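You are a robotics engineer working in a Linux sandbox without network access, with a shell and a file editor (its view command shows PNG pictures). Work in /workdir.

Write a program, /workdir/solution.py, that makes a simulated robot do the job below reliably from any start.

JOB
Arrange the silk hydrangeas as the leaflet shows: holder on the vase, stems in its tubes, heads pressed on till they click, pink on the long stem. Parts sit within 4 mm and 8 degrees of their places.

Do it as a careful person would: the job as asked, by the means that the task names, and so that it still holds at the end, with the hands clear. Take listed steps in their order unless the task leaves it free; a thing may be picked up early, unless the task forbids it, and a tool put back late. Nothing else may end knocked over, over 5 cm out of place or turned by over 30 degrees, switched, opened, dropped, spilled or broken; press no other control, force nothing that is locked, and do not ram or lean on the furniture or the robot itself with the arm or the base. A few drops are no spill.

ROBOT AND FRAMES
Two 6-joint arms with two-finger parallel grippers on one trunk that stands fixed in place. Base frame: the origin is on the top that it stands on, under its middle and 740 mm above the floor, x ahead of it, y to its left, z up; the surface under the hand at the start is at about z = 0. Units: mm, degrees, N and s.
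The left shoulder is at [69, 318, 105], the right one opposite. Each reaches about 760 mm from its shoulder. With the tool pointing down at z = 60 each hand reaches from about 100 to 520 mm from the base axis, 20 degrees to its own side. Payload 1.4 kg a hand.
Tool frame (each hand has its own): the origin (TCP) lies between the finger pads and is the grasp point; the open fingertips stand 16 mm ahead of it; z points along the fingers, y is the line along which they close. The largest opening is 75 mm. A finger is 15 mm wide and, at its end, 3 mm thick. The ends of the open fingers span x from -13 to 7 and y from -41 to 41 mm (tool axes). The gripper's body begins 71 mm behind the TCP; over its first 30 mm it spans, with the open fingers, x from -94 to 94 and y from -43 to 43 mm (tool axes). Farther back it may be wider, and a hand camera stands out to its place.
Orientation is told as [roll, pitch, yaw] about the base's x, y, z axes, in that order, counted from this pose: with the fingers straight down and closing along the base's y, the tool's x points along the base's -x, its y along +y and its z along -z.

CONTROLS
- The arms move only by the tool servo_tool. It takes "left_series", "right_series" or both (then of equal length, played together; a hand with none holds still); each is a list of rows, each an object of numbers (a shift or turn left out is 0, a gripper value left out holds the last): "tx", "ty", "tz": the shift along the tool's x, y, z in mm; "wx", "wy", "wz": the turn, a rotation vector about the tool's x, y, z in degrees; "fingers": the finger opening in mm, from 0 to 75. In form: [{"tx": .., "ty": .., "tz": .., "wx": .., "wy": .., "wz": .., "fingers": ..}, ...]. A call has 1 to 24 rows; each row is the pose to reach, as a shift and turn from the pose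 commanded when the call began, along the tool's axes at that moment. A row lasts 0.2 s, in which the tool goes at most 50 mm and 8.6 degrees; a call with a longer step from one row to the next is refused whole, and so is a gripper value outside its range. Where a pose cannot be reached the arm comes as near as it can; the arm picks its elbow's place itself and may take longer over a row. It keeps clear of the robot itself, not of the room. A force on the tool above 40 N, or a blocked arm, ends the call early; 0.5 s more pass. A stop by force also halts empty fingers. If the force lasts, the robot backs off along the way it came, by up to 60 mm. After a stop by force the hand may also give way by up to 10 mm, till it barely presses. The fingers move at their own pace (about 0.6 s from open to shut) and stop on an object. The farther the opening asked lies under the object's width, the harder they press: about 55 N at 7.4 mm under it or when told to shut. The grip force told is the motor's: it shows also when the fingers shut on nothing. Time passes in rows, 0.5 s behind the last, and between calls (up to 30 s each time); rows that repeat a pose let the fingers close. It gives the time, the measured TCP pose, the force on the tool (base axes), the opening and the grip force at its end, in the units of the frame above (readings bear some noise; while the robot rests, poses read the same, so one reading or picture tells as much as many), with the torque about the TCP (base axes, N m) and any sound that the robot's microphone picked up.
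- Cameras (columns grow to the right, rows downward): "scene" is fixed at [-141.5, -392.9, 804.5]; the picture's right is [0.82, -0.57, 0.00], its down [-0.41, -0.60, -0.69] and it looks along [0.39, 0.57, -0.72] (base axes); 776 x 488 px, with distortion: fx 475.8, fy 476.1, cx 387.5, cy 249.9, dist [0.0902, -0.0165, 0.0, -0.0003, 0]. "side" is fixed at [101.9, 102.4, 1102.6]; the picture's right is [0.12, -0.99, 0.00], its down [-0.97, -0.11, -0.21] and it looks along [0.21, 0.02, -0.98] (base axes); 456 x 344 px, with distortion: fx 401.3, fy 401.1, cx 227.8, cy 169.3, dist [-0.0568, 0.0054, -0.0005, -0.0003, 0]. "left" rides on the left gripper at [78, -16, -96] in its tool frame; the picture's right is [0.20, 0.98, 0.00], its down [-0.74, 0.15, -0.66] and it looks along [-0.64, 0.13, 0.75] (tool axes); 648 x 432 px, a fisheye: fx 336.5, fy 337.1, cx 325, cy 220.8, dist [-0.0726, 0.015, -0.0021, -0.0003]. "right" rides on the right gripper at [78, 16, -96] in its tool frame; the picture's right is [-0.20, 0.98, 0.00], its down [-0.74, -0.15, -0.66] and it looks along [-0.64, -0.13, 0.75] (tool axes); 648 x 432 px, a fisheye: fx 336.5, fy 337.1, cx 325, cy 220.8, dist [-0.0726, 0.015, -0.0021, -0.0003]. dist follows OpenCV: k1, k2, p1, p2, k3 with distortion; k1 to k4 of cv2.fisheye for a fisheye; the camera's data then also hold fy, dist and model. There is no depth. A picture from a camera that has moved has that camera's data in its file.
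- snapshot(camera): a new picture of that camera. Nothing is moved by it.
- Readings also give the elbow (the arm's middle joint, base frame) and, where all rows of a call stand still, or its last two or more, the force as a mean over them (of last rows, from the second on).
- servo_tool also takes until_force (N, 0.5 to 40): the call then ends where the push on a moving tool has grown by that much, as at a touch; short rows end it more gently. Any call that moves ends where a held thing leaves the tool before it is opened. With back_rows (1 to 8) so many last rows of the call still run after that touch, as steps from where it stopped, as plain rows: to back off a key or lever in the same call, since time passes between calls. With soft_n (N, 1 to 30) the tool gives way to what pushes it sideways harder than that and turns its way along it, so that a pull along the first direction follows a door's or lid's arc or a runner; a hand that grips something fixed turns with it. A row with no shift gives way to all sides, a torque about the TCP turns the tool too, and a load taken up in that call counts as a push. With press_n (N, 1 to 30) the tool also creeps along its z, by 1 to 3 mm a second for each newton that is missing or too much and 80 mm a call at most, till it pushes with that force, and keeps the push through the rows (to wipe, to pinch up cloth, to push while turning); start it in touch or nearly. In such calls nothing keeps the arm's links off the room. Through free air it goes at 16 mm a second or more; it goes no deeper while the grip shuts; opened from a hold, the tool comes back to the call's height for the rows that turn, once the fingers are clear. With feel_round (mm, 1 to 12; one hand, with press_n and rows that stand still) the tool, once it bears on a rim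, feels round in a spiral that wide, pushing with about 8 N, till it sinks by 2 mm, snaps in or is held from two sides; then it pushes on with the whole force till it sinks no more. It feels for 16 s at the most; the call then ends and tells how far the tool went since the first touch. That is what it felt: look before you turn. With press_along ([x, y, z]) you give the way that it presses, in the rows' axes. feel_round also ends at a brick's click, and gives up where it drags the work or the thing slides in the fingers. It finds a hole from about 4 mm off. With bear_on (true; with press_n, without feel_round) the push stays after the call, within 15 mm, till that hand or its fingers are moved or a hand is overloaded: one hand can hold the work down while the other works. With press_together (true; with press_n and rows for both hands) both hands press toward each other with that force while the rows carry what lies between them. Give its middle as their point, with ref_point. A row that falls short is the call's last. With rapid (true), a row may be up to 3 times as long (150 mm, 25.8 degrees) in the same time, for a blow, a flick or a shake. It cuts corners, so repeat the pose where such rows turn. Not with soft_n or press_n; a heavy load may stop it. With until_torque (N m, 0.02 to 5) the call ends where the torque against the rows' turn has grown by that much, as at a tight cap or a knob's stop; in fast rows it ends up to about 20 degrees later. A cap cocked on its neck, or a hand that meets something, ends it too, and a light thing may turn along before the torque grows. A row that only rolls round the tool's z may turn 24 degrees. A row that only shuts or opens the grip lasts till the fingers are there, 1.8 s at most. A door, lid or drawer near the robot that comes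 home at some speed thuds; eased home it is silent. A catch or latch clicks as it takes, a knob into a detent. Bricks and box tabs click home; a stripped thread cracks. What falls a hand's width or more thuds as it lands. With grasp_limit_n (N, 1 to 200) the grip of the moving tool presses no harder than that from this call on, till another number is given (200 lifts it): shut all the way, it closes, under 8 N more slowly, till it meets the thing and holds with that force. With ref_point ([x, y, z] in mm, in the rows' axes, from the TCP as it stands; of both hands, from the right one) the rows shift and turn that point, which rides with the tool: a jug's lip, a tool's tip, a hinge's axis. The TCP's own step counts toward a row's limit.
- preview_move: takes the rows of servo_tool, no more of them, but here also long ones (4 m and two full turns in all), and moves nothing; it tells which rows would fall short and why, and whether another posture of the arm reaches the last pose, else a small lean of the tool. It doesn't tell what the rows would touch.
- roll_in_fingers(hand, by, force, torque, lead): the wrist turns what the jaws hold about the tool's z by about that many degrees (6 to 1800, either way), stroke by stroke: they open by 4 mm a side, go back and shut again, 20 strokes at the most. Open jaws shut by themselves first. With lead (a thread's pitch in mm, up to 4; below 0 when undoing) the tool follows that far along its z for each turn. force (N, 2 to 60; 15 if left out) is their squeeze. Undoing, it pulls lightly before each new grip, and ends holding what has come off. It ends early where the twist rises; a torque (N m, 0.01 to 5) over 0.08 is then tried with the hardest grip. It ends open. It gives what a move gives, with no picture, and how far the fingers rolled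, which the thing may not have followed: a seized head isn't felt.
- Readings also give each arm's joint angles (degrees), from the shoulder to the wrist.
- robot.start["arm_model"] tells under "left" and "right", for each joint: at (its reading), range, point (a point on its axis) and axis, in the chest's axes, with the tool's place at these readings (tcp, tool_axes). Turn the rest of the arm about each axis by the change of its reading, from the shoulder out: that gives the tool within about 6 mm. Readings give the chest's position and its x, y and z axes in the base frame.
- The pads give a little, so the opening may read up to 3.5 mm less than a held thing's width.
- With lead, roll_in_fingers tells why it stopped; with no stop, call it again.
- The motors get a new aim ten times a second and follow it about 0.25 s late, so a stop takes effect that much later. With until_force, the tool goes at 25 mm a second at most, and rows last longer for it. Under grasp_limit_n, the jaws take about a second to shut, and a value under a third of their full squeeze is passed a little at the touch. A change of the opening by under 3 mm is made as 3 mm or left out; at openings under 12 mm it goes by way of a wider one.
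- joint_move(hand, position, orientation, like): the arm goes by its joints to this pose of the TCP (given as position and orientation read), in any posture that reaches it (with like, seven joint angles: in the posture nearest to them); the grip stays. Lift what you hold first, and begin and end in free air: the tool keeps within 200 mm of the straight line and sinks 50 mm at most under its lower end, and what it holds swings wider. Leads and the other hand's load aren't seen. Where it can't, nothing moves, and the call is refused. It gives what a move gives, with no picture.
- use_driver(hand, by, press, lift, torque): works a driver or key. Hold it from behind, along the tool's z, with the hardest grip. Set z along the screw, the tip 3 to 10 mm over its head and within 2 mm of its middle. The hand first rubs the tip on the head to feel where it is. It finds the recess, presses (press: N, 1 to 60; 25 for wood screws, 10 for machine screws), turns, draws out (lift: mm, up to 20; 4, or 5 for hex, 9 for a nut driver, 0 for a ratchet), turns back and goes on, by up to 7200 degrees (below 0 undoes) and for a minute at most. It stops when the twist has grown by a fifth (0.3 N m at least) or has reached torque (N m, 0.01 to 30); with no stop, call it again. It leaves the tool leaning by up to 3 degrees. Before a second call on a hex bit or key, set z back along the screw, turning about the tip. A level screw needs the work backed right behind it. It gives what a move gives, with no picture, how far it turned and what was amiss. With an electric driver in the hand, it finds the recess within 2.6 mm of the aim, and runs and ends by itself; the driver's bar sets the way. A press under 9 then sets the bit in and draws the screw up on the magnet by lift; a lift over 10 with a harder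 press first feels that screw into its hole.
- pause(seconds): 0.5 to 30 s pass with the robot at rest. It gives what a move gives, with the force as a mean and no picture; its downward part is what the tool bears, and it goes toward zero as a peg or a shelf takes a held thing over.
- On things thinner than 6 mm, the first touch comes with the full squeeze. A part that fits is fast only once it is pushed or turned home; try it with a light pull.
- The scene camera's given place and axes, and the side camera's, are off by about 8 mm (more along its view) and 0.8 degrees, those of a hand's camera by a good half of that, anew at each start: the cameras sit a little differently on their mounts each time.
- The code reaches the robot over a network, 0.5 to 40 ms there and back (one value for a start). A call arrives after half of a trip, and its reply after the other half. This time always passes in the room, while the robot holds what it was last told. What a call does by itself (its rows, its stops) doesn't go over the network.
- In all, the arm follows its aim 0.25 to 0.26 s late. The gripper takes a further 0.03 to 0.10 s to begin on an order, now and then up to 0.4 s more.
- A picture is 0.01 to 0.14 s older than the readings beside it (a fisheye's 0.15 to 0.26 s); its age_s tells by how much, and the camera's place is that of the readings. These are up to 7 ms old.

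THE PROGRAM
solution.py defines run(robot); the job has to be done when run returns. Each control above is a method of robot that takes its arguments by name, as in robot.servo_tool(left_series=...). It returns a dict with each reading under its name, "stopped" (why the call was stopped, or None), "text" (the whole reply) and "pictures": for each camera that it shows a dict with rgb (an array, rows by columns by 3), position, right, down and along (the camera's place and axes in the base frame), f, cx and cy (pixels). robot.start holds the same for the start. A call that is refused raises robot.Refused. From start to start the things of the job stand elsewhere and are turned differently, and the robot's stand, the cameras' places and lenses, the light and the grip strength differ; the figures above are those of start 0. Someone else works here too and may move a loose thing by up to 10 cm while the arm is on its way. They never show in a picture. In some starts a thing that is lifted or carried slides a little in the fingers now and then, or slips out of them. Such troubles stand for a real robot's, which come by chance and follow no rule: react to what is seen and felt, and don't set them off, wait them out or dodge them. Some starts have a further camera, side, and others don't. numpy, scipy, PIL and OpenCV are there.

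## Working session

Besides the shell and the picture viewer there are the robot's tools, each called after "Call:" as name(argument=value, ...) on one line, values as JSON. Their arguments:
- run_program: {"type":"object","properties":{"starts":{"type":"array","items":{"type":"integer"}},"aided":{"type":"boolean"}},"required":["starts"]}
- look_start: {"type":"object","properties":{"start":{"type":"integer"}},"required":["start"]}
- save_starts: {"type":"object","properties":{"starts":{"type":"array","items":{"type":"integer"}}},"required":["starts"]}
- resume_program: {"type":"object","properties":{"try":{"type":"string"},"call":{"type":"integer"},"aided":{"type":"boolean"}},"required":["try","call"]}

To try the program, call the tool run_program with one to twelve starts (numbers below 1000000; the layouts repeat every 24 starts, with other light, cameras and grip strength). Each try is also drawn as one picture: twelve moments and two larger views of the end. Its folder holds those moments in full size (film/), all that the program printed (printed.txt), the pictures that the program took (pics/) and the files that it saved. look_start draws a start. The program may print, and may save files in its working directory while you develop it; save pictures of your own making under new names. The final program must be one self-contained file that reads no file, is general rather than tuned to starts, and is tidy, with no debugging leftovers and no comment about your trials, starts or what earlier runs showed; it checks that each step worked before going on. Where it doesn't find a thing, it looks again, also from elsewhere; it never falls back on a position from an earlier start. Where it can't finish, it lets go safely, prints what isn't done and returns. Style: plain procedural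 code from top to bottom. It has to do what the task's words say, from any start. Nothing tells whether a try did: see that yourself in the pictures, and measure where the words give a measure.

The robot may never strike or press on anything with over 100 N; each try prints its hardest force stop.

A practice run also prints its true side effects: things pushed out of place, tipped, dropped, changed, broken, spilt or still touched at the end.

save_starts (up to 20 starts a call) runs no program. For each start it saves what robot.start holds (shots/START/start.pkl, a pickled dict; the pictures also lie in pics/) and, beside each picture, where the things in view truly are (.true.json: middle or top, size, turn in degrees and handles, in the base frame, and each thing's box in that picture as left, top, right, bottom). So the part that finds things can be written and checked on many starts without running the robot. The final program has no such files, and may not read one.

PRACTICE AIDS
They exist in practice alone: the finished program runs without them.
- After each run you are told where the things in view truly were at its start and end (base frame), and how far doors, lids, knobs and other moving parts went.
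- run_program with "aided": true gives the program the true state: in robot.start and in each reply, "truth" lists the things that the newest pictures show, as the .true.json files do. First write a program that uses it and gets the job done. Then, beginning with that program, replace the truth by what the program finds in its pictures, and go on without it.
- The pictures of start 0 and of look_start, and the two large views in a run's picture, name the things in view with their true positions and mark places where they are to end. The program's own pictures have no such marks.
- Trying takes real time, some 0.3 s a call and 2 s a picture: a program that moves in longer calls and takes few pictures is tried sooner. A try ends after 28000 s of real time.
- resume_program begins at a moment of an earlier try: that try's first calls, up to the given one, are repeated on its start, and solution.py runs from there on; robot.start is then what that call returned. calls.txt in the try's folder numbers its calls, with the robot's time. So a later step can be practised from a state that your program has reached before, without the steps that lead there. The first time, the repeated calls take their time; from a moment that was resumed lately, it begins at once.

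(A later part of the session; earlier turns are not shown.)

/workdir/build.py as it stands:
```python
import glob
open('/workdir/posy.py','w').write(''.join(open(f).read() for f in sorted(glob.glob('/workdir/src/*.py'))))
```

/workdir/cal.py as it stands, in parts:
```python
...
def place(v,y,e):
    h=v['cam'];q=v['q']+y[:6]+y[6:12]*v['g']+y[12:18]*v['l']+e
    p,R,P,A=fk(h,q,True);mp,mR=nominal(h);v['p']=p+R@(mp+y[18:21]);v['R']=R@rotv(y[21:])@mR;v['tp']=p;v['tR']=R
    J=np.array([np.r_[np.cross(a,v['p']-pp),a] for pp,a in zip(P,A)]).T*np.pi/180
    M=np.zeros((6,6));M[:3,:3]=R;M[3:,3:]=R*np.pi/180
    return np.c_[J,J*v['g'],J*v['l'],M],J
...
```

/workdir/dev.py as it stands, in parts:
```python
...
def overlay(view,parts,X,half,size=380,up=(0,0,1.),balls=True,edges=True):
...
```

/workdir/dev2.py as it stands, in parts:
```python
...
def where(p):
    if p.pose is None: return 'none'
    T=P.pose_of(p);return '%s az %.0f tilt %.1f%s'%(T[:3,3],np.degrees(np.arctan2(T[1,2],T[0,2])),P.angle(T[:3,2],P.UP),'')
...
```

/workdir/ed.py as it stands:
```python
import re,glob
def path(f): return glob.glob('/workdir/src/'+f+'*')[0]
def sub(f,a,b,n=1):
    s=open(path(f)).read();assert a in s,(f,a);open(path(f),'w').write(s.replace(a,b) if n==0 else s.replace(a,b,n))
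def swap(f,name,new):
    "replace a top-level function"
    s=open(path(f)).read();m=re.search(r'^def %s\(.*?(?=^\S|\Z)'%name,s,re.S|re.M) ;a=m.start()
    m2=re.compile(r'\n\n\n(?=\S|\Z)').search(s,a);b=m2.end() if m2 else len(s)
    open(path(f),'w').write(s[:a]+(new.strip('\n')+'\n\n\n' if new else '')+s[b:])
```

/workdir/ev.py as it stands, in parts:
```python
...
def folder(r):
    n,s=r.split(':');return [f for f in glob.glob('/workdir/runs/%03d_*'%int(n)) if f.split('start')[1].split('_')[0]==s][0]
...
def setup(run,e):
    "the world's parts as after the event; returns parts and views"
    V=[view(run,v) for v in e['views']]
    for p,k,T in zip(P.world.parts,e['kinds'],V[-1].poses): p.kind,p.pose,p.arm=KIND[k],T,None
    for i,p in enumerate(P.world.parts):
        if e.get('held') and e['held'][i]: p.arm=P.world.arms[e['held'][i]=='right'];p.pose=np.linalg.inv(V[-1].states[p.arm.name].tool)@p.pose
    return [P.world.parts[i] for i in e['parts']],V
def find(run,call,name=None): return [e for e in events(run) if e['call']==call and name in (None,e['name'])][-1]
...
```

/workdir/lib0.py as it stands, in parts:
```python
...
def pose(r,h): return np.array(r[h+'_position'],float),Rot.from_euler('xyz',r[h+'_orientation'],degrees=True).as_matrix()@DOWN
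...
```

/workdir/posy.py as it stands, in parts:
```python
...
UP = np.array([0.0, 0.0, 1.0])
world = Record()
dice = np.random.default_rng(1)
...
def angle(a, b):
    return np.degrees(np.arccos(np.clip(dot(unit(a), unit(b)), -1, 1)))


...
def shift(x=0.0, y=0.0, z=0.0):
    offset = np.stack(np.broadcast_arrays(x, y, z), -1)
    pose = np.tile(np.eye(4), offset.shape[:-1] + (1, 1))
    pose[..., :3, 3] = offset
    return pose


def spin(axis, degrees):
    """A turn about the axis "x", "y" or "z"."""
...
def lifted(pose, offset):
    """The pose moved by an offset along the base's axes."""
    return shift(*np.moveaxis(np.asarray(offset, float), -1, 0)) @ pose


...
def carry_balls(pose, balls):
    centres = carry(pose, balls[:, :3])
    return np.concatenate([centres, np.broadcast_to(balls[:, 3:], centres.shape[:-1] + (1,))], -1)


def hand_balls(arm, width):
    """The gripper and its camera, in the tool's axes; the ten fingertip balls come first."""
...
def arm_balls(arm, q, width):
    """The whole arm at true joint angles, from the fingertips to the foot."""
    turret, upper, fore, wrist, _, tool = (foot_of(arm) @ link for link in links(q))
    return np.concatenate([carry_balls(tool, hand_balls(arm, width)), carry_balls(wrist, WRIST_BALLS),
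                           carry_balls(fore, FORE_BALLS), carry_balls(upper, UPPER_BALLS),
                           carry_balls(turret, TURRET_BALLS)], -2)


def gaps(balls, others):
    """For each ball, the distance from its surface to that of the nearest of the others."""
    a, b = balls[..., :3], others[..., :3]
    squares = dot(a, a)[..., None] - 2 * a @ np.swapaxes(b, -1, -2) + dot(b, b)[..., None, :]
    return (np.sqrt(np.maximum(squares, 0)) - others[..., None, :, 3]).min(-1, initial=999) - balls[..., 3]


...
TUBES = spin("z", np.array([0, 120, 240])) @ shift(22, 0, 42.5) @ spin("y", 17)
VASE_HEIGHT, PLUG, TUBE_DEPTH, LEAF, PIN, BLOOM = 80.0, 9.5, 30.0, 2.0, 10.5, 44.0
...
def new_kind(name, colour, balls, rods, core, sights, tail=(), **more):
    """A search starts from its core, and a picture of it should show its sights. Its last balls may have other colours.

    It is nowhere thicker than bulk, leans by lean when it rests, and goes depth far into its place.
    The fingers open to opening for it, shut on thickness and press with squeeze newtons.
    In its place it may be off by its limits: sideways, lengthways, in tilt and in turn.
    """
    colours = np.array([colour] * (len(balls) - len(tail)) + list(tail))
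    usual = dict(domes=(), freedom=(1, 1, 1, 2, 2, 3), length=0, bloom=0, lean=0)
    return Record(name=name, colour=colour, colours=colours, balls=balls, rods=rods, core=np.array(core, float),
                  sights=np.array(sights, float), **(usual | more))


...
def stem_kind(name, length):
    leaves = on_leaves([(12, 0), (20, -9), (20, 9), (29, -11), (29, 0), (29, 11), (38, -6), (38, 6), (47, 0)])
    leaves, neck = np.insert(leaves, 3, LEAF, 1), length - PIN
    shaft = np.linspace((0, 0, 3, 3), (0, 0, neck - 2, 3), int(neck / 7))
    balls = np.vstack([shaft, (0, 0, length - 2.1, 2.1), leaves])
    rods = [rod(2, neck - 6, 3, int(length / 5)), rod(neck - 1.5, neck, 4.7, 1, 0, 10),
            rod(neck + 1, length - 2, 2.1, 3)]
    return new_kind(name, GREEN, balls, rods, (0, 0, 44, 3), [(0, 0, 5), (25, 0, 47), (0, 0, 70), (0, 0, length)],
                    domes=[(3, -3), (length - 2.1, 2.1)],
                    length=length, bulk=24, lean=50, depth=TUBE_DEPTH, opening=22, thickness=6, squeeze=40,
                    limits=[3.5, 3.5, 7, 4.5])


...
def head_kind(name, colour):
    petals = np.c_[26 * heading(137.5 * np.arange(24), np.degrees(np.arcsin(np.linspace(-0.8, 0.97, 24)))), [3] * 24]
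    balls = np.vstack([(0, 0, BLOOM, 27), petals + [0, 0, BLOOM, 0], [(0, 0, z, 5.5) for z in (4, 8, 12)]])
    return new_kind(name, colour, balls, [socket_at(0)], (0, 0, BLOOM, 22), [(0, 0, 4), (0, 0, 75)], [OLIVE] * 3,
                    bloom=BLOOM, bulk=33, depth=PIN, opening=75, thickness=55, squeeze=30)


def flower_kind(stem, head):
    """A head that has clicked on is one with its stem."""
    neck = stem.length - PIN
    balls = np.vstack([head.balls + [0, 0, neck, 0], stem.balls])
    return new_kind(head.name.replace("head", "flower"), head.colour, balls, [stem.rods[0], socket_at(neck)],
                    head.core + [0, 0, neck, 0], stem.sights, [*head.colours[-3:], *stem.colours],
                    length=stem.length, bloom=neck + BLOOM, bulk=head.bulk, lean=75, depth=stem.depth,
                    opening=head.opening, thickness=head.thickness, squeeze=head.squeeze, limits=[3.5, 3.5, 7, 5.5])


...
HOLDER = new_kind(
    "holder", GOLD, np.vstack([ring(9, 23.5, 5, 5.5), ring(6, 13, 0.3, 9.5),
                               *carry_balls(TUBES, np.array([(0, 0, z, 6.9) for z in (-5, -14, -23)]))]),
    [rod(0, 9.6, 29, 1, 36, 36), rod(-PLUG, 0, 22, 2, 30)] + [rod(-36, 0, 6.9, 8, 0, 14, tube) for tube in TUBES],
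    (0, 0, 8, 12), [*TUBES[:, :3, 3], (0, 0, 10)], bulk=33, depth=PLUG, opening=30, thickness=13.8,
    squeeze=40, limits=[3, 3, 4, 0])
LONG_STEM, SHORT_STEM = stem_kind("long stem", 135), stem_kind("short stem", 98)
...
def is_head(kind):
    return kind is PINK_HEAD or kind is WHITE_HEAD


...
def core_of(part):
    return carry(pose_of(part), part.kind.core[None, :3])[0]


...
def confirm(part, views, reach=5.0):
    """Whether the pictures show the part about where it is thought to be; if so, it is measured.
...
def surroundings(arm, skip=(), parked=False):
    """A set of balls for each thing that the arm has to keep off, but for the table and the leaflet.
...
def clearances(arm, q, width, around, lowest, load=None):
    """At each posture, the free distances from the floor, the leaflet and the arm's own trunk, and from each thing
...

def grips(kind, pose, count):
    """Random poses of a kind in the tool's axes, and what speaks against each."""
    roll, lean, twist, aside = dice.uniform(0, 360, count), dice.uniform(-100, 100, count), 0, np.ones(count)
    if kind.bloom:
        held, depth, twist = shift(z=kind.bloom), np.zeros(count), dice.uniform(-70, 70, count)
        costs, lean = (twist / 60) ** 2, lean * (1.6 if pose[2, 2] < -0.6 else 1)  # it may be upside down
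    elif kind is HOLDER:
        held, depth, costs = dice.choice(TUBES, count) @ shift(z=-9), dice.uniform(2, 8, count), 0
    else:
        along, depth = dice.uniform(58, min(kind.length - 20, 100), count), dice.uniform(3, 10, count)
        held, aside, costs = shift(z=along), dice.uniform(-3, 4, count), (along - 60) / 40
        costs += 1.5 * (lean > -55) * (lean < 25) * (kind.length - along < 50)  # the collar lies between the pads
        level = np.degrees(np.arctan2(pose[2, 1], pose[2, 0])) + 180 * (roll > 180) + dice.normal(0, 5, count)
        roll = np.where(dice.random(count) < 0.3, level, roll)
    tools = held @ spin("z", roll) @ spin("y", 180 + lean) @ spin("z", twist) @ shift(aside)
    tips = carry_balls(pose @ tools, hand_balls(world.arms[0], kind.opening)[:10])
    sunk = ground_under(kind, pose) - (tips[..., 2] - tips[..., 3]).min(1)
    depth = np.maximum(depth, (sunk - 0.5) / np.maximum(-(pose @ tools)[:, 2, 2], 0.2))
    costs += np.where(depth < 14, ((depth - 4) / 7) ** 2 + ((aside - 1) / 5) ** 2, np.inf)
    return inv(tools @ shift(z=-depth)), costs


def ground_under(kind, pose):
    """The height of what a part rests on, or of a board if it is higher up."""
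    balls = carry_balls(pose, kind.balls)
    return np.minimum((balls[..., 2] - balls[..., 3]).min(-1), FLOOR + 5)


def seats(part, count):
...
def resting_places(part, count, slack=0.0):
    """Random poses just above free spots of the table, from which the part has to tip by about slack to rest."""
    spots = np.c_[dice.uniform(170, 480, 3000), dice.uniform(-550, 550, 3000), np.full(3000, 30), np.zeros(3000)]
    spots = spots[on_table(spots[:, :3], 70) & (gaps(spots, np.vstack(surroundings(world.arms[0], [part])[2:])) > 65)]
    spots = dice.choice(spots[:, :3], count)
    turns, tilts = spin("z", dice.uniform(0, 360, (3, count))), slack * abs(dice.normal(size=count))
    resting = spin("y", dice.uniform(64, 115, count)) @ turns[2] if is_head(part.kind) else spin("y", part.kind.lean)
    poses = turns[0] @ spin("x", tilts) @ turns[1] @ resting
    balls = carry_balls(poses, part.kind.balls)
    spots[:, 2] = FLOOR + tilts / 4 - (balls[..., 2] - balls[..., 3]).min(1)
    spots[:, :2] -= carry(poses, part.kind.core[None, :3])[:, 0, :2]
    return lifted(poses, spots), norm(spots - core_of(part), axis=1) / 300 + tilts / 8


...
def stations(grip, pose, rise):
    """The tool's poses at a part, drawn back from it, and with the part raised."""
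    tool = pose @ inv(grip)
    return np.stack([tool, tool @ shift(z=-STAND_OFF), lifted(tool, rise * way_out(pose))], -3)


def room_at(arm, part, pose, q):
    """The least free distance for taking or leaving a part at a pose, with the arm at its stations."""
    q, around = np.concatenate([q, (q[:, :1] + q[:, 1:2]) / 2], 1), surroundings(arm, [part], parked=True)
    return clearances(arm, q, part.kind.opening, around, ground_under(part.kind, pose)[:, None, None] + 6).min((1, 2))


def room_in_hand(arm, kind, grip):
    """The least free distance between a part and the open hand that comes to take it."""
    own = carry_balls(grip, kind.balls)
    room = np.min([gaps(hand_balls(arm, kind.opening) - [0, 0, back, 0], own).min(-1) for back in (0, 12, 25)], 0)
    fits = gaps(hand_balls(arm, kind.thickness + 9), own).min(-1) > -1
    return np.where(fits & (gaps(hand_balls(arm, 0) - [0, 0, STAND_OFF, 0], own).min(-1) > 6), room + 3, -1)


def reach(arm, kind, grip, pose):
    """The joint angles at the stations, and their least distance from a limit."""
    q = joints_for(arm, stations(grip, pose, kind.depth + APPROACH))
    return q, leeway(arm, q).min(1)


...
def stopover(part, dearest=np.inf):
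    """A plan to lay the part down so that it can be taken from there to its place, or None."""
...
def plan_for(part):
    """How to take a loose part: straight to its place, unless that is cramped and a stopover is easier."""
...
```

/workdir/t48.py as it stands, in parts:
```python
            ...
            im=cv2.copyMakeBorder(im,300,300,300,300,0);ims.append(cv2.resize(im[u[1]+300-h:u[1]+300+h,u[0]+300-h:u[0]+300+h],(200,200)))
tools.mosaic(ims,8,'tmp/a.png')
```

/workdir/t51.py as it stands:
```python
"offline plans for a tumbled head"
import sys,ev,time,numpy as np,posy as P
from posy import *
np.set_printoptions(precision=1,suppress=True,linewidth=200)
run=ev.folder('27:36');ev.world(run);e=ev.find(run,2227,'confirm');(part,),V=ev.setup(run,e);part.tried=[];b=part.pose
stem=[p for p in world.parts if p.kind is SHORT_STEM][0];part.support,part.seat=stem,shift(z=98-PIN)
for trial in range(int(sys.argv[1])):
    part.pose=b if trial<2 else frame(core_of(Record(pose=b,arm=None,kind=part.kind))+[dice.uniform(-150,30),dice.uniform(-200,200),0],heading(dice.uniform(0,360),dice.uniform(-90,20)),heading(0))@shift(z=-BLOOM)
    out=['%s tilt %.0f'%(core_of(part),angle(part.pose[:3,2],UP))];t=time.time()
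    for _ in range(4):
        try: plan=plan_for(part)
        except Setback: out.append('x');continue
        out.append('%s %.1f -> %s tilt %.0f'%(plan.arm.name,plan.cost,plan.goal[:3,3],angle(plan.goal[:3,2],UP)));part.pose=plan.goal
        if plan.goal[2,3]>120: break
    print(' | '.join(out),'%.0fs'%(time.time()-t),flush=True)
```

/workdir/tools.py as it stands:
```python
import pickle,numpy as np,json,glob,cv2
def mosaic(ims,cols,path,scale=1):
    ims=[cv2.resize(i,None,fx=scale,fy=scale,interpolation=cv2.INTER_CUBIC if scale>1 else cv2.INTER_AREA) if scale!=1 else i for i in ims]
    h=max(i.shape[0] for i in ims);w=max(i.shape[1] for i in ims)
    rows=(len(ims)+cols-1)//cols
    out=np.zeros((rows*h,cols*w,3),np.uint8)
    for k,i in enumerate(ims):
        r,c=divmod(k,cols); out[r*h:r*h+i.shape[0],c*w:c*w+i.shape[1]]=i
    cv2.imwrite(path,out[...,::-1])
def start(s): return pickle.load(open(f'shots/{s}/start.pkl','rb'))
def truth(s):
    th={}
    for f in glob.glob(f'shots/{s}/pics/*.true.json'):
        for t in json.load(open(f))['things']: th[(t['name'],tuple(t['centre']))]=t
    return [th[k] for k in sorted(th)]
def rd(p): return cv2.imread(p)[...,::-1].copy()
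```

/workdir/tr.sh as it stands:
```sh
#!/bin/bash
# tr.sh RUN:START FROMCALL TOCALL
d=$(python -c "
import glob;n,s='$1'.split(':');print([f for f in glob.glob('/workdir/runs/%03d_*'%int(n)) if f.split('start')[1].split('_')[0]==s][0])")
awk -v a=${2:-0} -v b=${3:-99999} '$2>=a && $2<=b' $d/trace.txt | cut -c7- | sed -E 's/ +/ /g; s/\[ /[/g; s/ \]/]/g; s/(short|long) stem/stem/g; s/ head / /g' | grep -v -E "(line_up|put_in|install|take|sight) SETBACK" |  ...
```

```bash
cd /workdir; ls runs/028_start262 runs/028_start262/film; ls runs/028_start262/pics | tail -40 | tr '\n' ' '; ./tr.sh 27:22 150 170 200 | grep -v snapshot;  ./tr.sh 27:22 500 640 200 | grep -v snapshot | head -30
```

```text
runs/028_start262:
calls.txt
film
film.png
pics
printed.txt
solution.py

runs/028_start262/film:
00_0s.png
01_33s.png
02_62s.png
03_100s.png
04_146s.png
05_208s.png
06_300s.png
07_374s.png
08_596s.png
09_910s.png
10_1012s.png
11_1134s.png
472_right.json 472_right.png 475_left.json 475_left.png 480_left.json 480_left.png 483_left.json 483_left.png 489_right.json 489_right.png 492_left.json 492_left.png 495_left.json 495_left.png 498_right.json 498_right.png 504_left.json 504_left.png 507_right.json 507_right.png 510_left.json 510_left.png 513_right.json 513_right.png 519_left.json 519_left.png 522_right.json 522_right.png 525_left.json 525_left.png 528_left.json 528_left.png 533_left.json 533_left.png 539_left.json 539_left.png 544_left.json 544_left.png 549_left.json 549_left.png  151 confirm <stem 6> [v146l v151l] -> True (fit 0.84 cov 0.98) => [260.5 543.2 13.4] az 90 tilt 56.7 moved [-0.9 1.4 3. 0.3 1. 0.5] 
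 154 length_of -> -3.49 
 154 length_of <stem 7>
 154 locate <stem 7>
 162 confirm <stem 7> [v159l v162l] -> True (fit 0.61 cov 0.83) => [460.2 212.3 20.9] az 110 tilt 63.8 moved [-6.8 0.3 5.3 0.4 2.8 0.5] 
 165 length_of -> -3.46 
 165 locate_vase
 165 locate <vase 0>
 506 confirm <stem 6> [v500l v505l v506r] 4 -> True (fit 0.77 cov 0.97) => [387.3 174.5 150.4] az -118 tilt 16.9 moved [-0.1 0.4 0.1 0.3 -0. -0.1] 
 506 confirm <holder 1> [v500l v505l v506r] 4 -> True (fit 0.69 cov 0.94) => [398.5 200.5 80.2] az 10 tilt 0.2 moved [-0.2 -1.4 0.1 0.2 -0.8 -0.4] 
 506 measure [<stem 6> <holder 1>] [v500l v505l v506r] 1.50 [388. 174.3 150.3] az -119 tilt 16.8 moved [-0.1 0.7 -0.1 0.2 -0.1 -0.] fit 0.76 ; [398.1 201.2 80.5] az -7 tilt 0.4 moved [-0.3 0.6 0.3 0.1
 506 choose <stem 6> None [0.] 0.50 -> plan(right cost 0.8 grip [51.3 -0.9 35.6 140.3 -37.4 -80.9]) 
 513 creep right 10 0.80 -> [1. -0.2 -0.5 -1.2 -1.8 1.] F [-0.7 -1.7 -0.8] 
 513 sight <stem 6> True
 520 confirm <stem 6> [v514l v519l v520r] 1.50 -> True (fit 0.70 cov 0.99) => [385.5 180.4 127.3] az -112 tilt 15.3 moved [0.6 -1.2 -0.5 -0.6 0. 1.3] 
 520 confirm <holder 1> [v514l v519l v520r] 1.50 -> True (fit 0.74 cov 0.96) => [397.3 200.7 80.6] az 14 tilt 1.0 moved [-0.8 -0.5 0.1 -0.3 0.6 -0.1] 
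 520 measure [<stem 6> <holder 1>] [v514l v519l v520r] 1.50 [385.6 180.6 127.1] az -112 tilt 15.3 moved [-0.1 0. -0.2 -0. -0. -0.] fit 0.69 ; [397.2 200.9 80.4] az -1 tilt 1.0 moved [-0.1 0.2 -0.1 0.2
 520 choose <stem 6> None [0.] 0.50 -> plan(right cost 0.8 grip [52.5 -0.1 35.2 139.1 -38.3 -80.4]) 
 525 creep right 10 0.80 -> [0.3 0.5 -0.2 -1.5 -0.9 1.3] F [-0.1 0.2 -1.5] 
 525 line_up -> . (3s)
 545 creep right 3 0.90 -> [-1. 0.4 1.6 -1.8 -1.1 1.] F [-0.6 1.3 0.1] 
 545 draw_back right 22
 546 hold right width 21.9
 551 creep right 15 3 -> [1.7 -1.5 0.3 0.6 1.2 -0.7] F [2.2 3.6 -0.9] 
 553 misfit <stem 6> -> [1. 9.6 2.1 1.1] 
 553 misfit <stem 6> -> [1. 9.6 2.1 1.1] 
 553 sight <stem 6>
 557 hold right width 0.0
 560 confirm <stem 6> [v556l v560r] 4 -> True (fit 0.86 cov 0.97) => [391. 191.3 95.] az -117 tilt 20.0 moved [-1. -0.9 -9.5 1.8 4.5 1.8] 
 560 confirm <holder 1> [v556l v560r] 4 -> True (fit 0.75 cov 0.94) => [397.7 201.4 80.2] az 14 tilt 0.9 moved [0.6 0.5 -0.3 -0.2 -0.1 -0.1] 
 560 measure [<stem 6> <holder 1>] [v556l v560r] 1.50 [391.8 190.8 94.7] az -117 tilt 20.1 moved [0.2 0.9 -0.2 0. 0. -0.] fit 0.87 ; [397.7 201.5 80.2] az 14 tilt 0.9 moved [-0. 0.1 0. -0. 0. 0.] fit 
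 565 misfit <stem 6> -> [1. 0.3 3.7 3.6] 
 565 checkpoint 7
 565 install <stem 7> <holder 1> .
 567 misfit <stem 7> -> [61.7 79.4 47.2 0.5] 
 567 locate <stem 7>
 575 confirm <stem 7> [v572l v575l] -> True (fit 0.65 cov 0.86) => [458.6 212.9 19.9] az 110 tilt 63.4 moved [1.6 1.2 0.6 0.3 -0.4 1.1] 
 575 misfit <stem 7> -> [60.3 80. 46.8 2.] 
```

View /workdir/runs/028_start262/film.png

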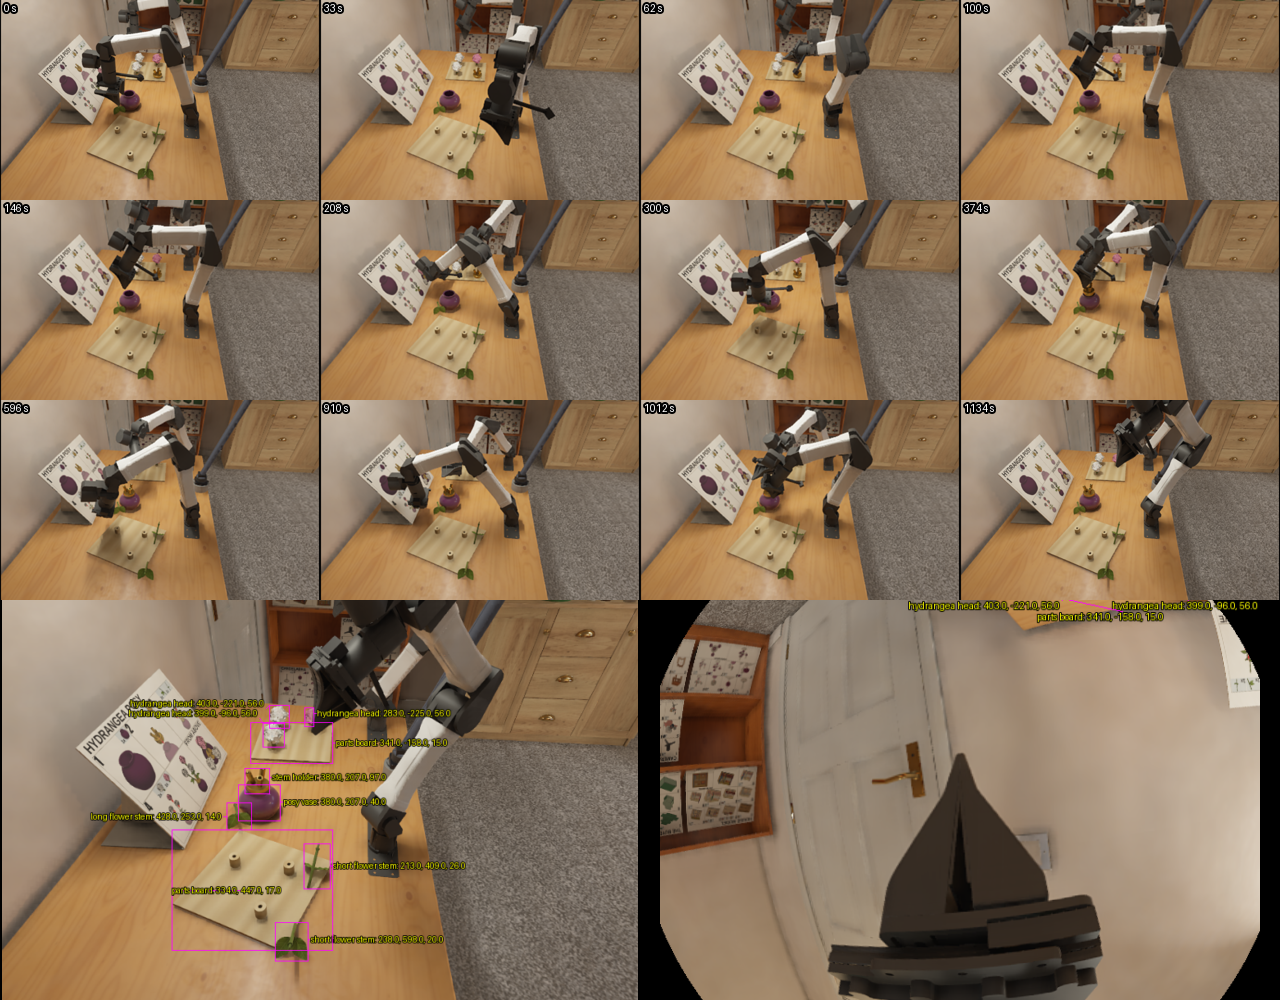

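```bash
cd /workdir && cat > t53.py <<'E'
"offline plans for the stem behind the vase"
import sys,ev,time,numpy as np,posy as P,dev,tools
from posy import *
np.set_printoptions(precision=1,suppress=True,linewidth=200)
run=ev.folder('27:22');ev.world(run);e=ev.find(run,575,'confirm');(part,),V=ev.setup(run,e);part.tried=[]
confirm(part,V);part.kind=LONG_STEM;confirm(part,V);b=part.pose;print(b[:3,3],b[:3,2],b[:3,0],'vase',world.parts[0].pose[:3,3],world.leaflet.pose[:3,3])
tools.mosaic([dev.overlay(v,[part],core_of(part),110,480) for v in V],2,'tmp/a.png')
holder=world.parts[1]
for p in world.parts[5:7]: p.pose=lifted(p.pose,[-150,250,-80])
tubes=TUBES[np.argsort(-(holder.pose@TUBES)[:,0,3])];part.support,part.seat=holder,tubes[0]@shift(z=-TUBE_DEPTH)
for trial in range(int(sys.argv[1])):
    part.pose=b;out=[];t=time.time()
    for _ in range(4):
        try: plan=plan_for(part)
        except Setback: out.append('x');break
        out.append('%s %.1f along %.0f -> %s tilt %.0f'%(plan.arm.name,plan.cost,inv(plan.grip)[2,3],plan.goal[:3,3],angle(plan.goal[:3,2],UP)));part.pose=plan.goal
        if plan.goal[2,3]>85: break
    print(' | '.join(out),'%.0fs'%(time.time()-t),flush=True)
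E
python t53.py 1
```

```text
[428.3 295.   64. ] [ 0.3 -0.8 -0.5] [-0.2  0.4 -0.9] vase [396.7 202.8  81.6] [627.3 151.2 130.4]
x 29s
```

View /workdir/tmp/a.png

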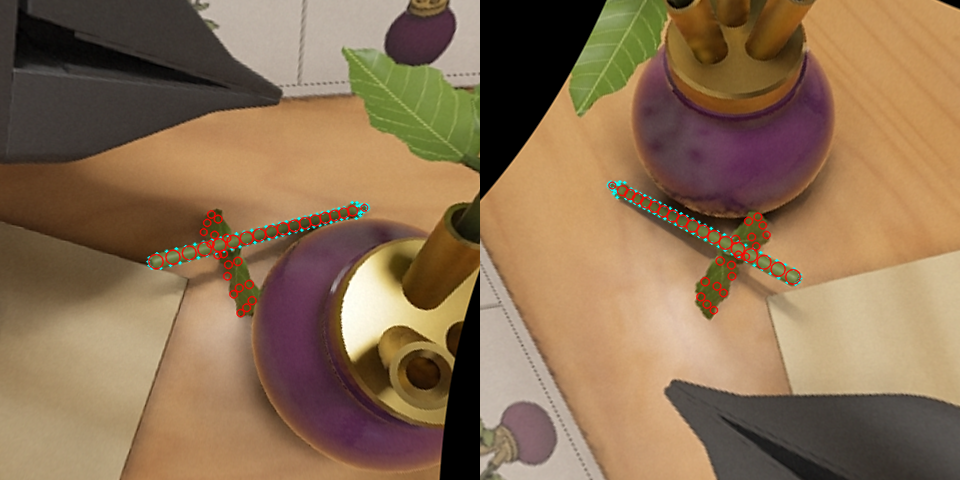

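```bash
cd /workdir && PYTHONPATH=/workdir python - <<'E'
from ed import *
sub('70','''        held, aside, costs = shift(z=along), dice.uniform(-3, 4, count), (along - 60) / 40
''','''        along = np.where(dice.random(count) < 0.2, dice.uniform(10, 28, count), along)  # will do for a stopover
        held, aside, costs = shift(z=along), dice.uniform(-3, 4, count), abs(along - 60) / 40
''')
E
python build.py; cat >> t53.py <<'E'
B=carry_balls(b,LONG_STEM.balls);d=norm(B[:,:2]-world.parts[0].pose[:2,3],axis=1)-B[:,3];print(np.c_[d,B[:,2]][np.argsort(d)[:8]])
E
python t53.py 4
```

```text
[428.3 295.   64. ] [ 0.3 -0.8 -0.5] [-0.2  0.4 -0.9] vase [396.7 202.8  81.6] [627.3 151.2 130.4]
x 31s
x 24s
x 26s
x 24s
[[52.3 27.4]
 [54.  17.5]
 [56.2 33.5]
 [56.5  7.2]
 [58.6 25.1]
 [58.9 28.5]
 [58.9 21.7]
 [59.9 31.9]]
```

```bash
cd /workdir && cat > t54.py <<'E'
import sys;sys.argv=['',0];exec(open('t53.py').read().split('for trial')[0])
kind=part.kind
for arm in world.arms:
    grip,costs=grips(kind,b,6000);q,free=reach(arm,kind,grip,b);along=inv(grip)[:,2,3]
    ok=(free>3)&(costs<np.inf);print(arm.name,'finite',(costs<np.inf).sum(),'reach',ok.sum(),'foot',(ok&(along<40)).sum())
    g,q,al=grip[ok],q[ok],along[ok]
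    if not len(g): continue
    r1=room_at(arm,part,np.broadcast_to(b,g.shape),q);r2=room_in_hand(arm,kind,g)
    for name,m in (('foot',al<40),('top',al>40)):
        print(name,'room',(r1[m]>1.8).sum(),'hand',(r2[m]>1.8).sum(),'both',((r1>1.8)&(r2>1.8))[m].sum(),np.sort(np.minimum(r1,r2)[m])[::-1][:6])
    for k in np.argsort(-np.minimum(r1,r2))[:4]:
        c=clearances(arm,q[k],kind.opening,surroundings(arm,[part],parked=True),6).min(0);print(al[k].round(),r1[k].round(1),r2[k].round(1),(b@inv(g[k]))[:3,2],c.round().astype(int))
print(world.sockets)
print([(p.kind.name,None if p.pose is None else p.pose[:3,3]) for p in world.parts])
E
python t54.py
```

```text
[428.3 295.   64. ] [ 0.3 -0.8 -0.5] [-0.2  0.4 -0.9] vase [396.7 202.8  81.6] [627.3 151.2 130.4]
left finite 5986 reach 151 foot 40
foot room 1 hand 30 both 1 [ 3.3 -1.4 -3.5 -4.3 -6.3 -9.2]
top room 0 hand 98 both 0 [-14.6 -17.5 -17.6 -17.8 -18.5 -18.5]
10.0 3.3 9.1 [ 0.4  0.5 -0.8] [ 45 113 179 454 418 999 979 947 999 220 220 999 222  93 999 275  22 999 290   3 999 527 345 999 478 210 999 577 326 999 226 119 999 140 139 999]
17.0 -1.4 9.1 [ 0.7  0.4 -0.6] [ 41 115 138 455 416 999 979 947 999 220 220 999 222  97 999 274   8 999 290  -1 999 526 321 999 477 200 999 576 318 999 226 106 999 140 114 999]
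13.0 -3.5 8.8 [ 0.5  0.4 -0.7] [ 46 115 167 455 418 999 979 947 999 220 220 999 222  96 999 275  18 999 290  -4 999 527 336 999 477 209 999 577 325 999 226 113 999 140 127 999]
14.0 -4.3 8.7 [ 0.7  0.5 -0.5] [ 40 116 126 455 412 999 979 947 999 220 211 999 222  93 999 274   0 999 290  -4 999 525 314 999 476 192 999 575 311 999 226 105 999 140 109 999]
right finite 5991 reach 410 foot 73
foot room 0 hand 59 both 0 [ -3.7  -8.5 -13.3 -19.3 -20.  -20.5]
top room 0 hand 297 both 0 [-14.7 -17.6 -17.6 -17.7 -18.1 -20.1]
18.0 -3.7 9.1 [ 0.9  0.4 -0.2] [ -3 113 280 326  77 999 979 947 999 100  24 999 523  84 999 352  -4 999 355   7 999 168 186 999 254 217 999 278 264 999 539  90 999 484  83 999]
18.0 -8.5 9.2 [ 0.8  0.5 -0.3] [  4 118 275 338 110 999 979 947 999 116  39 999 544  96 999 371  -8 999 369  -5 999 171 194 999 264 197 999 281 269 999 558 105 999 504 100 999]
16.0 -13.3 8.8 [ 0.9  0.3 -0.1] [-12 112 278 319  55 999 979 947 999  88  17 999 509  71 999 338   2 999 346  16 999 166 180 999 247 208 999 276 260 999 525  77 999 470  62 999]
100.0 -14.7 8.8 [ 0.   0.8 -0.6] [ -1  66 264 399 273 999 979 947 999 186 152 999 568 171 999 369 -14 999 366 -15 999 133 131 999 212  84 999 221 190 999 582 231 999 534 236 999]
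[[414. 400.  14.  11.]
 [414. 400.  25.  11.]
 [332. 524.  14.  11.]
 [332. 524.  25.  11.]
 [292. 412.  14.  11.]
 [292. 412.  25.  11.]]
[('vase', array([396.7, 202.8,  81.6])), ('holder', array([397.7, 201.5,  80.2])), ('pink head', array([ 294.3, -230.4,   22. ])), ('white head', array([ 412.3, -102.1,   18.9])), ('white head', array([ 414.2, -225. ,   21.1])), ('long stem', array([259.3, 452. ,  14.2])), ('short stem', array([241.8, 440.8,  14.7])), ('long stem', array([428.3, 295. ,  64. ]))]
```

```bash
cd /workdir && PYTHONPATH=/workdir python - <<'E'
from ed import *
swap('70','grips','''
def grips(kind, pose, count):
    """Random poses of a kind in the tool's axes, and what speaks against each.

    A few come from the part's lower end or hold a stem by its foot, which will only do for a stopover.
    """
    roll, lean, twist, aside = dice.uniform(0, 360, count), dice.uniform(-100, 100, count), 0, np.ones(count)
    unusual = dice.random(count) < (0.4 if pose[2, 2] < -0.2 else 0.1)
    lean += 180 * unusual
    if kind.bloom:
        held, depth, twist = shift(z=kind.bloom), np.zeros(count), dice.uniform(-70, 70, count)
        costs = (twist / 60) ** 2
    elif kind is HOLDER:
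        held, depth, costs = dice.choice(TUBES, count) @ shift(z=-9), dice.uniform(2, 8, count), 0
    else:
        along, depth = dice.uniform(58, min(kind.length - 20, 100), count), dice.uniform(3, 10, count)
        along = np.where(unusual & (dice.random(count) < 0.6), dice.uniform(10, 28, count), along)
        held, aside, costs = shift(z=along), dice.uniform(-3, 4, count), abs(along - 60) / 40
        costs += 1.5 * (lean > -55) * (lean < 25) * (kind.length - along < 50)  # the collar lies between the pads
        level = np.degrees(np.arctan2(pose[2, 1], pose[2, 0])) + 180 * (roll > 180) + dice.normal(0, 5, count)
        roll = np.where(dice.random(count) < 0.3, level, roll)
    tools = held @ spin("z", roll) @ spin("y", 180 + lean) @ spin("z", twist) @ shift(aside)
    tips = carry_balls(pose @ tools, hand_balls(world.arms[0], kind.opening)[:10])
    sunk = ground_under(kind, pose) - (tips[..., 2] - tips[..., 3]).min(1)
    depth = np.maximum(depth, (sunk - 0.5) / np.maximum(-(pose @ tools)[:, 2, 2], 0.2))
    costs += np.where(depth < 14, ((depth - 4) / 7) ** 2 + ((aside - 1) / 5) ** 2, np.inf)
    return inv(tools @ shift(z=-depth)), costs + unusual
''')
sub('70','''    resting = spin("y", dice.uniform(64, 115, count)) @ turns[2] if is_head(part.kind) else spin("y", part.kind.lean)
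    poses = turns[0] @ spin("x", tilts) @ turns[1] @ resting
''','''    poses = turns[0] @ spin("x", tilts) @ turns[1] @ spin("y", dice.choice(part.kind.rests, count))
    poses = poses @ turns[2] if is_head(part.kind) else poses
''')
sub('45','''It is nowhere thicker than bulk, leans by lean when it rests, and goes depth far into its place.''',
'''It is nowhere thicker than bulk and goes depth far into its place. It is mostly found leaning by lean,
    and can rest on the table at the leans in rests.''')
sub('45','bloom=0, lean=0)','bloom=0, lean=0, rests=[0])')
sub('45','''                    domes=[(3, -3), (length - 2.1, 2.1)],
                    length=length, bulk=24, lean=50, depth=TUBE_DEPTH, opening=22, thickness=6, squeeze=40,
                    limits=[3.5, 3.5, 7, 4.5])''','''                    domes=[(3, -3), (length - 2.1, 2.1)], length=length, bulk=24, depth=TUBE_DEPTH,
                    lean=50, rests=[50, 50, np.degrees(np.arctan2(length - 50, -44))],
                    opening=22, thickness=6, squeeze=40, limits=[3.5, 3.5, 7, 4.5])''')
sub('45','bloom=BLOOM, bulk=33, depth=PIN, opening=75','bloom=BLOOM, bulk=33, depth=PIN, rests=range(64, 115), opening=75')
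sub('45','bulk=head.bulk, lean=75, depth=stem.depth,','bulk=head.bulk, depth=stem.depth, lean=75, rests=[75],')
E
python build.py; awk 'length>120' posy.py; python -c "
import posy as P;print(P.LONG_STEM.rests,P.SHORT_STEM.rests)"; (python t51.py 6 > tmp/o1.txt &) ; python t53.py 6; cat tmp/o1.txt
```

```text
[50, 50, np.float64(117.36821042888826)] [50, 50, np.float64(132.51044707800085)]
[428.3 295.   64. ] [ 0.3 -0.8 -0.5] [-0.2  0.4 -0.9] vase [396.7 202.8  81.6] [627.3 151.2 130.4]
left 4.5 along 19 -> [231.1 165.   75.2] tilt 118 | right 1.9 along 58 -> [411.2 201.6  93.8] tilt 18 13s
left 4.8 along 16 -> [208.7 113.3  73.2] tilt 117 | right 1.9 along 58 -> [411.2 201.6  93.8] tilt 18 8s
left 4.6 along 14 -> [458.2 447.   73.6] tilt 117 | left 2.2 along 59 -> [411.2 201.6  93.8] tilt 18 7s
left 4.5 along 17 -> [282.5 137.6  73.2] tilt 117 | right 3.0 along 58 -> [411.2 201.6  93.8] tilt 18 7s
left 4.8 along 18 -> [283.   43.3  71.9] tilt 117 | right 2.5 along 59 -> [411.2 201.6  93.8] tilt 18 10s
left 4.7 along 20 -> [243.   42.9  73.2] tilt 117 | right 1.9 along 60 -> [411.2 201.6  93.8] tilt 18 7s
[[52.3 27.4]
 [54.  17.5]
 [56.2 33.5]
 [56.5  7.2]
 [58.6 25.1]
 [58.9 28.5]
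 [58.9 21.7]
 [59.9 31.9]]
[ 421.8 -119.7   34.6] tilt 177 | right 5.8 -> [263.3  52.2  49.4] tilt 104 | left 3.8 -> [404.  160.9 175.1] tilt 20 7s
[ 421.8 -119.7   34.6] tilt 177 | right 6.1 -> [ 400.6 -417.6   53.9] tilt 111 | right 2.7 -> [404.  160.9 175.1] tilt 20 12s
[ 414.  -157.2   34.6] tilt 142 | right 4.5 -> [ 287.4 -327.6   36.3] tilt 88 | right 2.9 -> [404.  160.9 175.1] tilt 20 11s
[376.4  40.   34.6] tilt 135 | right 4.4 -> [273.   98.5  53.1] tilt 110 | right 2.8 -> [404.  160.9 175.1] tilt 20 9s
[447.1 -38.1  34.6] tilt 157 | left 5.8 -> [232.8 282.2  48.5] tilt 105 | left 3.0 -> [404.  160.9 175.1] tilt 20 9s
[433.4  27.2  34.6] tilt 120 | right 3.4 -> [404.  160.9 175.1] tilt 20 1s
```

```bash
cd /workdir && PYTHONPATH=/workdir python - <<'E'
from ed import *
swap('70','room_at','''
def room_at(arm, part, pose, q):
    """The least free distance for taking or leaving a part at a pose, with the arm at its stations.

    There is none if something else would be between the fingers as well.
    """
    q, around = np.concatenate([q, (q[:, :1] + q[:, 1:2]) / 2], 1), surroundings(arm, [part], parked=True)
    room = clearances(arm, q, part.kind.opening, around, ground_under(part.kind, pose)[:, None, None] + 6).min((1, 2))
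    pinched = gaps(arm_balls(arm, q[:, 0], part.kind.thickness)[:, :10], np.vstack(around)).min(1) < 0
    return np.where(pinched, -1, room)
''')
E
python build.py; awk 'length>120' posy.py; (python t13.py 0 1 2 3 4 5 6 7 8 9 10 11 > tmp/o1.txt 2>&1 &) ; python t13.py 12 13 14 15 16 17 18 19 20 21 22 23 > tmp/o2.txt 2>&1; sleep 20; cat tmp/o1.txt tmp/o2.txt | sed -E 's/ f[0-9-]+,[0-9-]+ t[0-9]//g; s/ +/ /g'
```

```text
0 [410. 173.] l 1.3/-37 | l 1.9/-45 | r 2.0/-61 | l 3.3/ 41 | l 2.9/-59 | l 1.7/-34 | l 1.8/-46 17s
1 [403. -61.] l 1.4/-48 | l 1.7/-78 | r 2.0/-85 | *r2.8>l 1.9/-56 | r 2.8/-59 | r 1.9/-48 | r 1.7/-32 35s
2 [331. 190.] l 1.3/-39 | l 1.7/-75 | l 3.4/ 37 | l 2.8/ 30 | l 2.8/-54 | r 1.6/-29 | l 2.0/-44 10s
3 [303. 194.] l 1.4/-35 | l 4.8/ 58 | *l4.0>r 1.7/-75 | l 4.0/-62 | l 2.8/-58 | l 1.9/-28 | r 1.7/-29 41s
4 [346. -70.] r 1.6/-16 | l 2.5/-69 | r 3.1/-79 | *r2.4>l 1.9/-55 | r 2.7/-53 | r 2.0/-50 | r 1.7/-27 48s
5 [372. -55.] l 1.2/-47 | l 1.7/-82 | l 4.6/ 48 | r 2.1/-56 | l 2.9/-61 | r 1.6/-28 | r 1.9/-46 25s
6 [313. 177.] l 1.3/-44 | l 1.7/-80 | l 4.4/ 28 | l 4.3/-58 | l 2.7/-57 | l 2.4/-51 | r 1.6/-31 14s
7 [352. 211.] l 1.3/-48 | l 2.0/-98 | *l2.1>l 2.0/-59 | l 2.6/-60 | l 2.8/-59 | l 3.4/-60 | r 1.7/-29 16s
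8 [395. 185.] l 1.4/-27 | l 1.7/-84 | T-56>0r 1.7/-67 | l 7.3/-66 | l 2.8/-56 | l 1.9/-40 | l 2.6/-52 19s
9 [370. 207.] l 1.3/-39 | T139>51r 7.8/-92 | l 3.4/-63 | l 2.4/-70 | l 2.8/-56 | l 1.9/-47 | l 1.8/-32 12s
10 [383. 196.] l 1.3/-32 | l 1.7/-82 | *l2.6>l 2.1/-56 | l 3.0/-60 | l 2.8/-60 | l 1.7/-35 | r 1.7/-34 26s
11 [390. 172.] l 1.3/-46 | l 3.5/-47 | l 1.9/-70 | T69>0l 1.9/-56 | l 2.7/-56 | l 1.8/-48 | l 1.7/-29 18s
12 [351. 186.] l 1.4/-29 | l 3.8/ 56 | *l3.3>r 2.6/-98 | l 3.7/ 33 | l 2.8/-58 | l 1.7/-30 | r 1.7/-26 37s
13 [376. -93.] r 1.3/-28 | l 1.7/-70 | l 4.7/ 57 | l 5.9/-69 | r 2.8/-57 | r 1.7/-28 | r 1.9/-44 28s
14 [349. 178.] l 1.3/-32 | *l3.2>l 1.9/-42 | r 3.8/-25 | l 4.6/ -3 | l 2.7/-57 | r 1.6/-26 | l 1.9/-38 21s
15 [376. -86.] l 1.4/-52 | l 2.1/-81 | r 1.7/-62 | l 1.9/-55 | r 2.6/-56 | r 1.9/-46 | r 1.7/-33 22s
16 [331. 212.] r 1.4/-42 | l 1.7/-75 | l 2.3/-56 | *l2.1>l 4.5/-41 | l 2.8/-55 | r 1.7/-29 | l 2.0/-39 24s
17 [367. 179.] l 1.3/-38 | l 2.0/-68 | l 2.6/-58 | *r5.7>l 3.7/ 29 | l 2.8/-56 | l 1.8/-29 | l 1.9/-39 26s
18 [327. -50.] r 1.6/-31 | l 1.8/-96 | r 2.1/-76 | T-82>0r 2.0/-58 | r 2.5/-56 | l 2.0/-49 | r 1.7/-28 52s
19 [340. -54.] l 1.2/-42 | l 1.7/-84 | r 2.0/-79 | T-60>-0l 1.8/-58 | r 2.6/-54 | r 1.9/-44 | r 1.7/-22 22s
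20 [371. 172.] l 1.3/-43 | l 1.8/-75 | l 2.8/-69 | *l2.5>l 4.5/ -3 | l 2.7/-57 | r 1.6/-24 | l 1.8/-34 26s
21 [365. -76.] l 1.4/-35 | l 1.6/-81 | *l2.7>l 4.0/-10 | l 3.9/-60 | r 2.7/-59 | r 1.9/-45 | r 1.7/-24 52s
22 [380. 207.] l 1.5/-43 | l 2.5/-83 | l 2.6/ 55 | l 2.7/-67 | l 2.8/-55 | l 1.8/-44 | l 1.9/-48 14s
23 [ 374. -122.] r 1.3/-28 | l 1.7/-78 | r 3.1/ 35 | *r2.7>*l1.8>l 2.5/-66 | r 2.8/-57 | r 1.9/-41 | r 1.7/-34 33s
```

```bash
cd /workdir && python - <<'E'
import tools,numpy as np
np.set_printoptions(precision=0,suppress=True,linewidth=200)
for s in range(24):
    T=tools.truth(s);b=[t for t in T if 'board' in t['name'] and t['size'][2]>30];v=[t for t in T if 'vase' in t['name']][0];h=[t for t in T if 'holder' in t['name']][0];lf=[t for t in T if t['name']=='leaflet']
    hb=[t for t in T if 'board' in t['name'] and t['size'][2]<=30]
    print(s,'vase',np.array(v['centre'][:2]),'leaf',lf and np.array(lf[0]['centre'][:2]),'hb',hb and np.array(hb[0]['centre'][:2]),'holder',np.array(h['centre']),'%.0f'%h['tilt'],'board',b and np.array(b[0]['centre'][:2]),'|',' '.join('%s%s t%.0f'%(t['name'][0],np.array(t['centre']),t['tilt']) for t in T if 'flower' in t['name']))
E
```

```text
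0 vase [410. 173.] leaf [] hb [ 320. -101.] holder [ 199. -215.   31.] 11 board [335. 507.] | l[356. 425.  38.] t50 s[234. 376.  20.] t57 s[238. 459.  25.] t51
1 vase [403. -61.] leaf [626. -28.] hb [ 353. -343.] holder [ 253. -298.   35.] 0 board [345. 265.] | l[552. 337.  31.] t50 s[169. 211.  19.] t50 s[280. 257.  27.] t50
2 vase [331. 190.] leaf [623. 199.] hb [ 355. -119.] holder [254. -95.  35.] 0 board [354. 416.] | l[404. 512.  38.] t50 s[205. 359.  20.] t57 s[272. 557.  21.] t47
3 vase [303. 194.] leaf [582. 192.] hb [ 351. -173.] holder [ 205. -175.   31.] 12 board [319. 425.] | l[278. 510.  38.] t50 s[177. 307.  19.] t50 s[213. 552.  20.] t57
4 vase [346. -70.] leaf [623. -37.] hb [ 339. -310.] holder [ 197. -418.   31.] 11 board [326. 234.] | l[405. 257.  38.] t50 s[158. 343.  19.] t50 s[272. 172.  27.] t50
5 vase [372. -55.] leaf [621.   2.] hb [ 337. -269.] holder [ 205. -181.   32.] 16 board [364. 250.] | l[545. 321.  31.] t57 s[160. 348.  19.] t50 s[221. 183.  20.] t57
6 vase [313. 177.] leaf [575. 131.] hb [ 292. -218.] holder [ 179. -148.   35.] 0 board [306. 420.] | l[429. 259.  31.] t57 s[239. 403.  27.] t50 s[287. 325.  27.] t50
7 vase [352. 211.] leaf [606. 194.] hb [ 417. -209.] holder [301. -94.  33.] 18 board [353. 457.] | l[241. 636.  14.] t117 s[217. 509.  21.] t47 s[286. 420.  31.] t70
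8 vase [395. 185.] leaf [591. 190.] hb [ 418. -177.] holder [ 272. -217.   31.] 11 board [319. 496.] | l[345. 302.  31.] t50 s[188. 517.  25.] t89 s[206. 621.  24.] t90
9 vase [370. 207.] leaf [615. 163.] hb [329. -95.] holder [235. -39.  35.] 0 board [343. 466.] | l[417. 617.  21.] t89 s[223. 379.  24.] t43 s[235. 622.  20.] t57
10 vase [383. 196.] leaf [629. 178.] hb [ 365. -169.] holder [246. -65.  35.] 0 board [319. 499.] | l[575. 481.  31.] t50 s[257. 318.  19.] t50 s[262. 475.  27.] t50
11 vase [390. 172.] leaf [622. 171.] hb [350. -75.] holder [209.  -6.  31.] 11 board [331. 491.] | l[354. 567.  38.] t50 s[239. 536.  33.] t45 s[298. 306.  21.] t89
12 vase [351. 186.] leaf [632. 192.] hb [ 359. -136.] holder [ 189. -191.   27.] 0 board [323. 442.] | l[360. 353.  38.] t50 s[170. 374.  20.] t57 s[245. 471.  27.] t50
13 vase [376. -93.] leaf [ 612. -103.] hb [ 345. -445.] holder [ 262. -414.   35.] 0 board [332. 208.] | l[491. 230.  34.] t47 s[193. 198.  20.] t57 s[236. 234.  29.] t89
14 vase [349. 178.] leaf [625. 179.] hb [356. -91.] holder [ 211. -138.   31.] 12 board [355. 423.] | l[383. 370.  38.] t50 s[199. 307.  19.] t50 s[271. 432.  27.] t50
15 vase [376. -86.] leaf [619. -27.] hb [ 355. -367.] holder [ 194. -314.   27.] 0 board [327. 279.] | l[447.  97.  14.] t117 s[292. 161.  24.] t43 s[327. 371.  24.] t43
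16 vase [331. 212.] leaf [619. 211.] hb [ 332. -143.] holder [268. -35.  35.] 0 board [356. 485.] | l[506. 325.  31.] t50 s[213. 458.  21.] t46 s[317. 330.  19.] t50
17 vase [367. 179.] leaf [629. 175.] hb [321. -99.] holder [230. -91.  35.] 0 board [356. 465.] | l[430. 485.  38.] t50 s[151. 538.  19.] t50 s[159. 331.  19.] t50
18 vase [327. -50.] leaf [547. -76.] hb [ 288. -337.] holder [ 149. -411.   32.] 13 board [295. 215.] | l[519. 162.  31.] t50 s[123. 150.  19.] t50 s[282. 221.  29.] t89
19 vase [340. -54.] leaf [609.   4.] hb [ 349. -354.] holder [ 298. -260.   35.] 0 board [320. 307.] | l[396. 415.  38.] t50 s[243. 155.  21.] t47 s[325. 238.  29.] t89
20 vase [371. 172.] leaf [629. 202.] hb [ 348. -139.] holder [ 194. -136.   27.] 0 board [369. 461.] | l[399. 483.  38.] t50 s[190. 557.  19.] t50 s[290. 299.  20.] t57
21 vase [365. -76.] leaf [635. -51.] hb [ 352. -290.] holder [ 190. -200.   27.] 0 board [358. 270.] | l[530. 112.  31.] t50 s[172. 389.  19.] t50 s[268. 240.  27.] t50
22 vase [380. 207.] leaf [628. 161.] hb [ 341. -158.] holder [264. -87.  35.] 0 board [334. 447.] | l[428. 253.  14.] t117 s[213. 409.  26.] t50 s[238. 598.  20.] t57
23 vase [ 374. -122.] leaf [ 595. -154.] hb [ 334. -406.] holder [ 252. -335.   35.] 0 board [352. 190.] | l[469. 227.  38.] t50 s[181. 108.  19.] t50 s[287. 207.  27.] t50
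```

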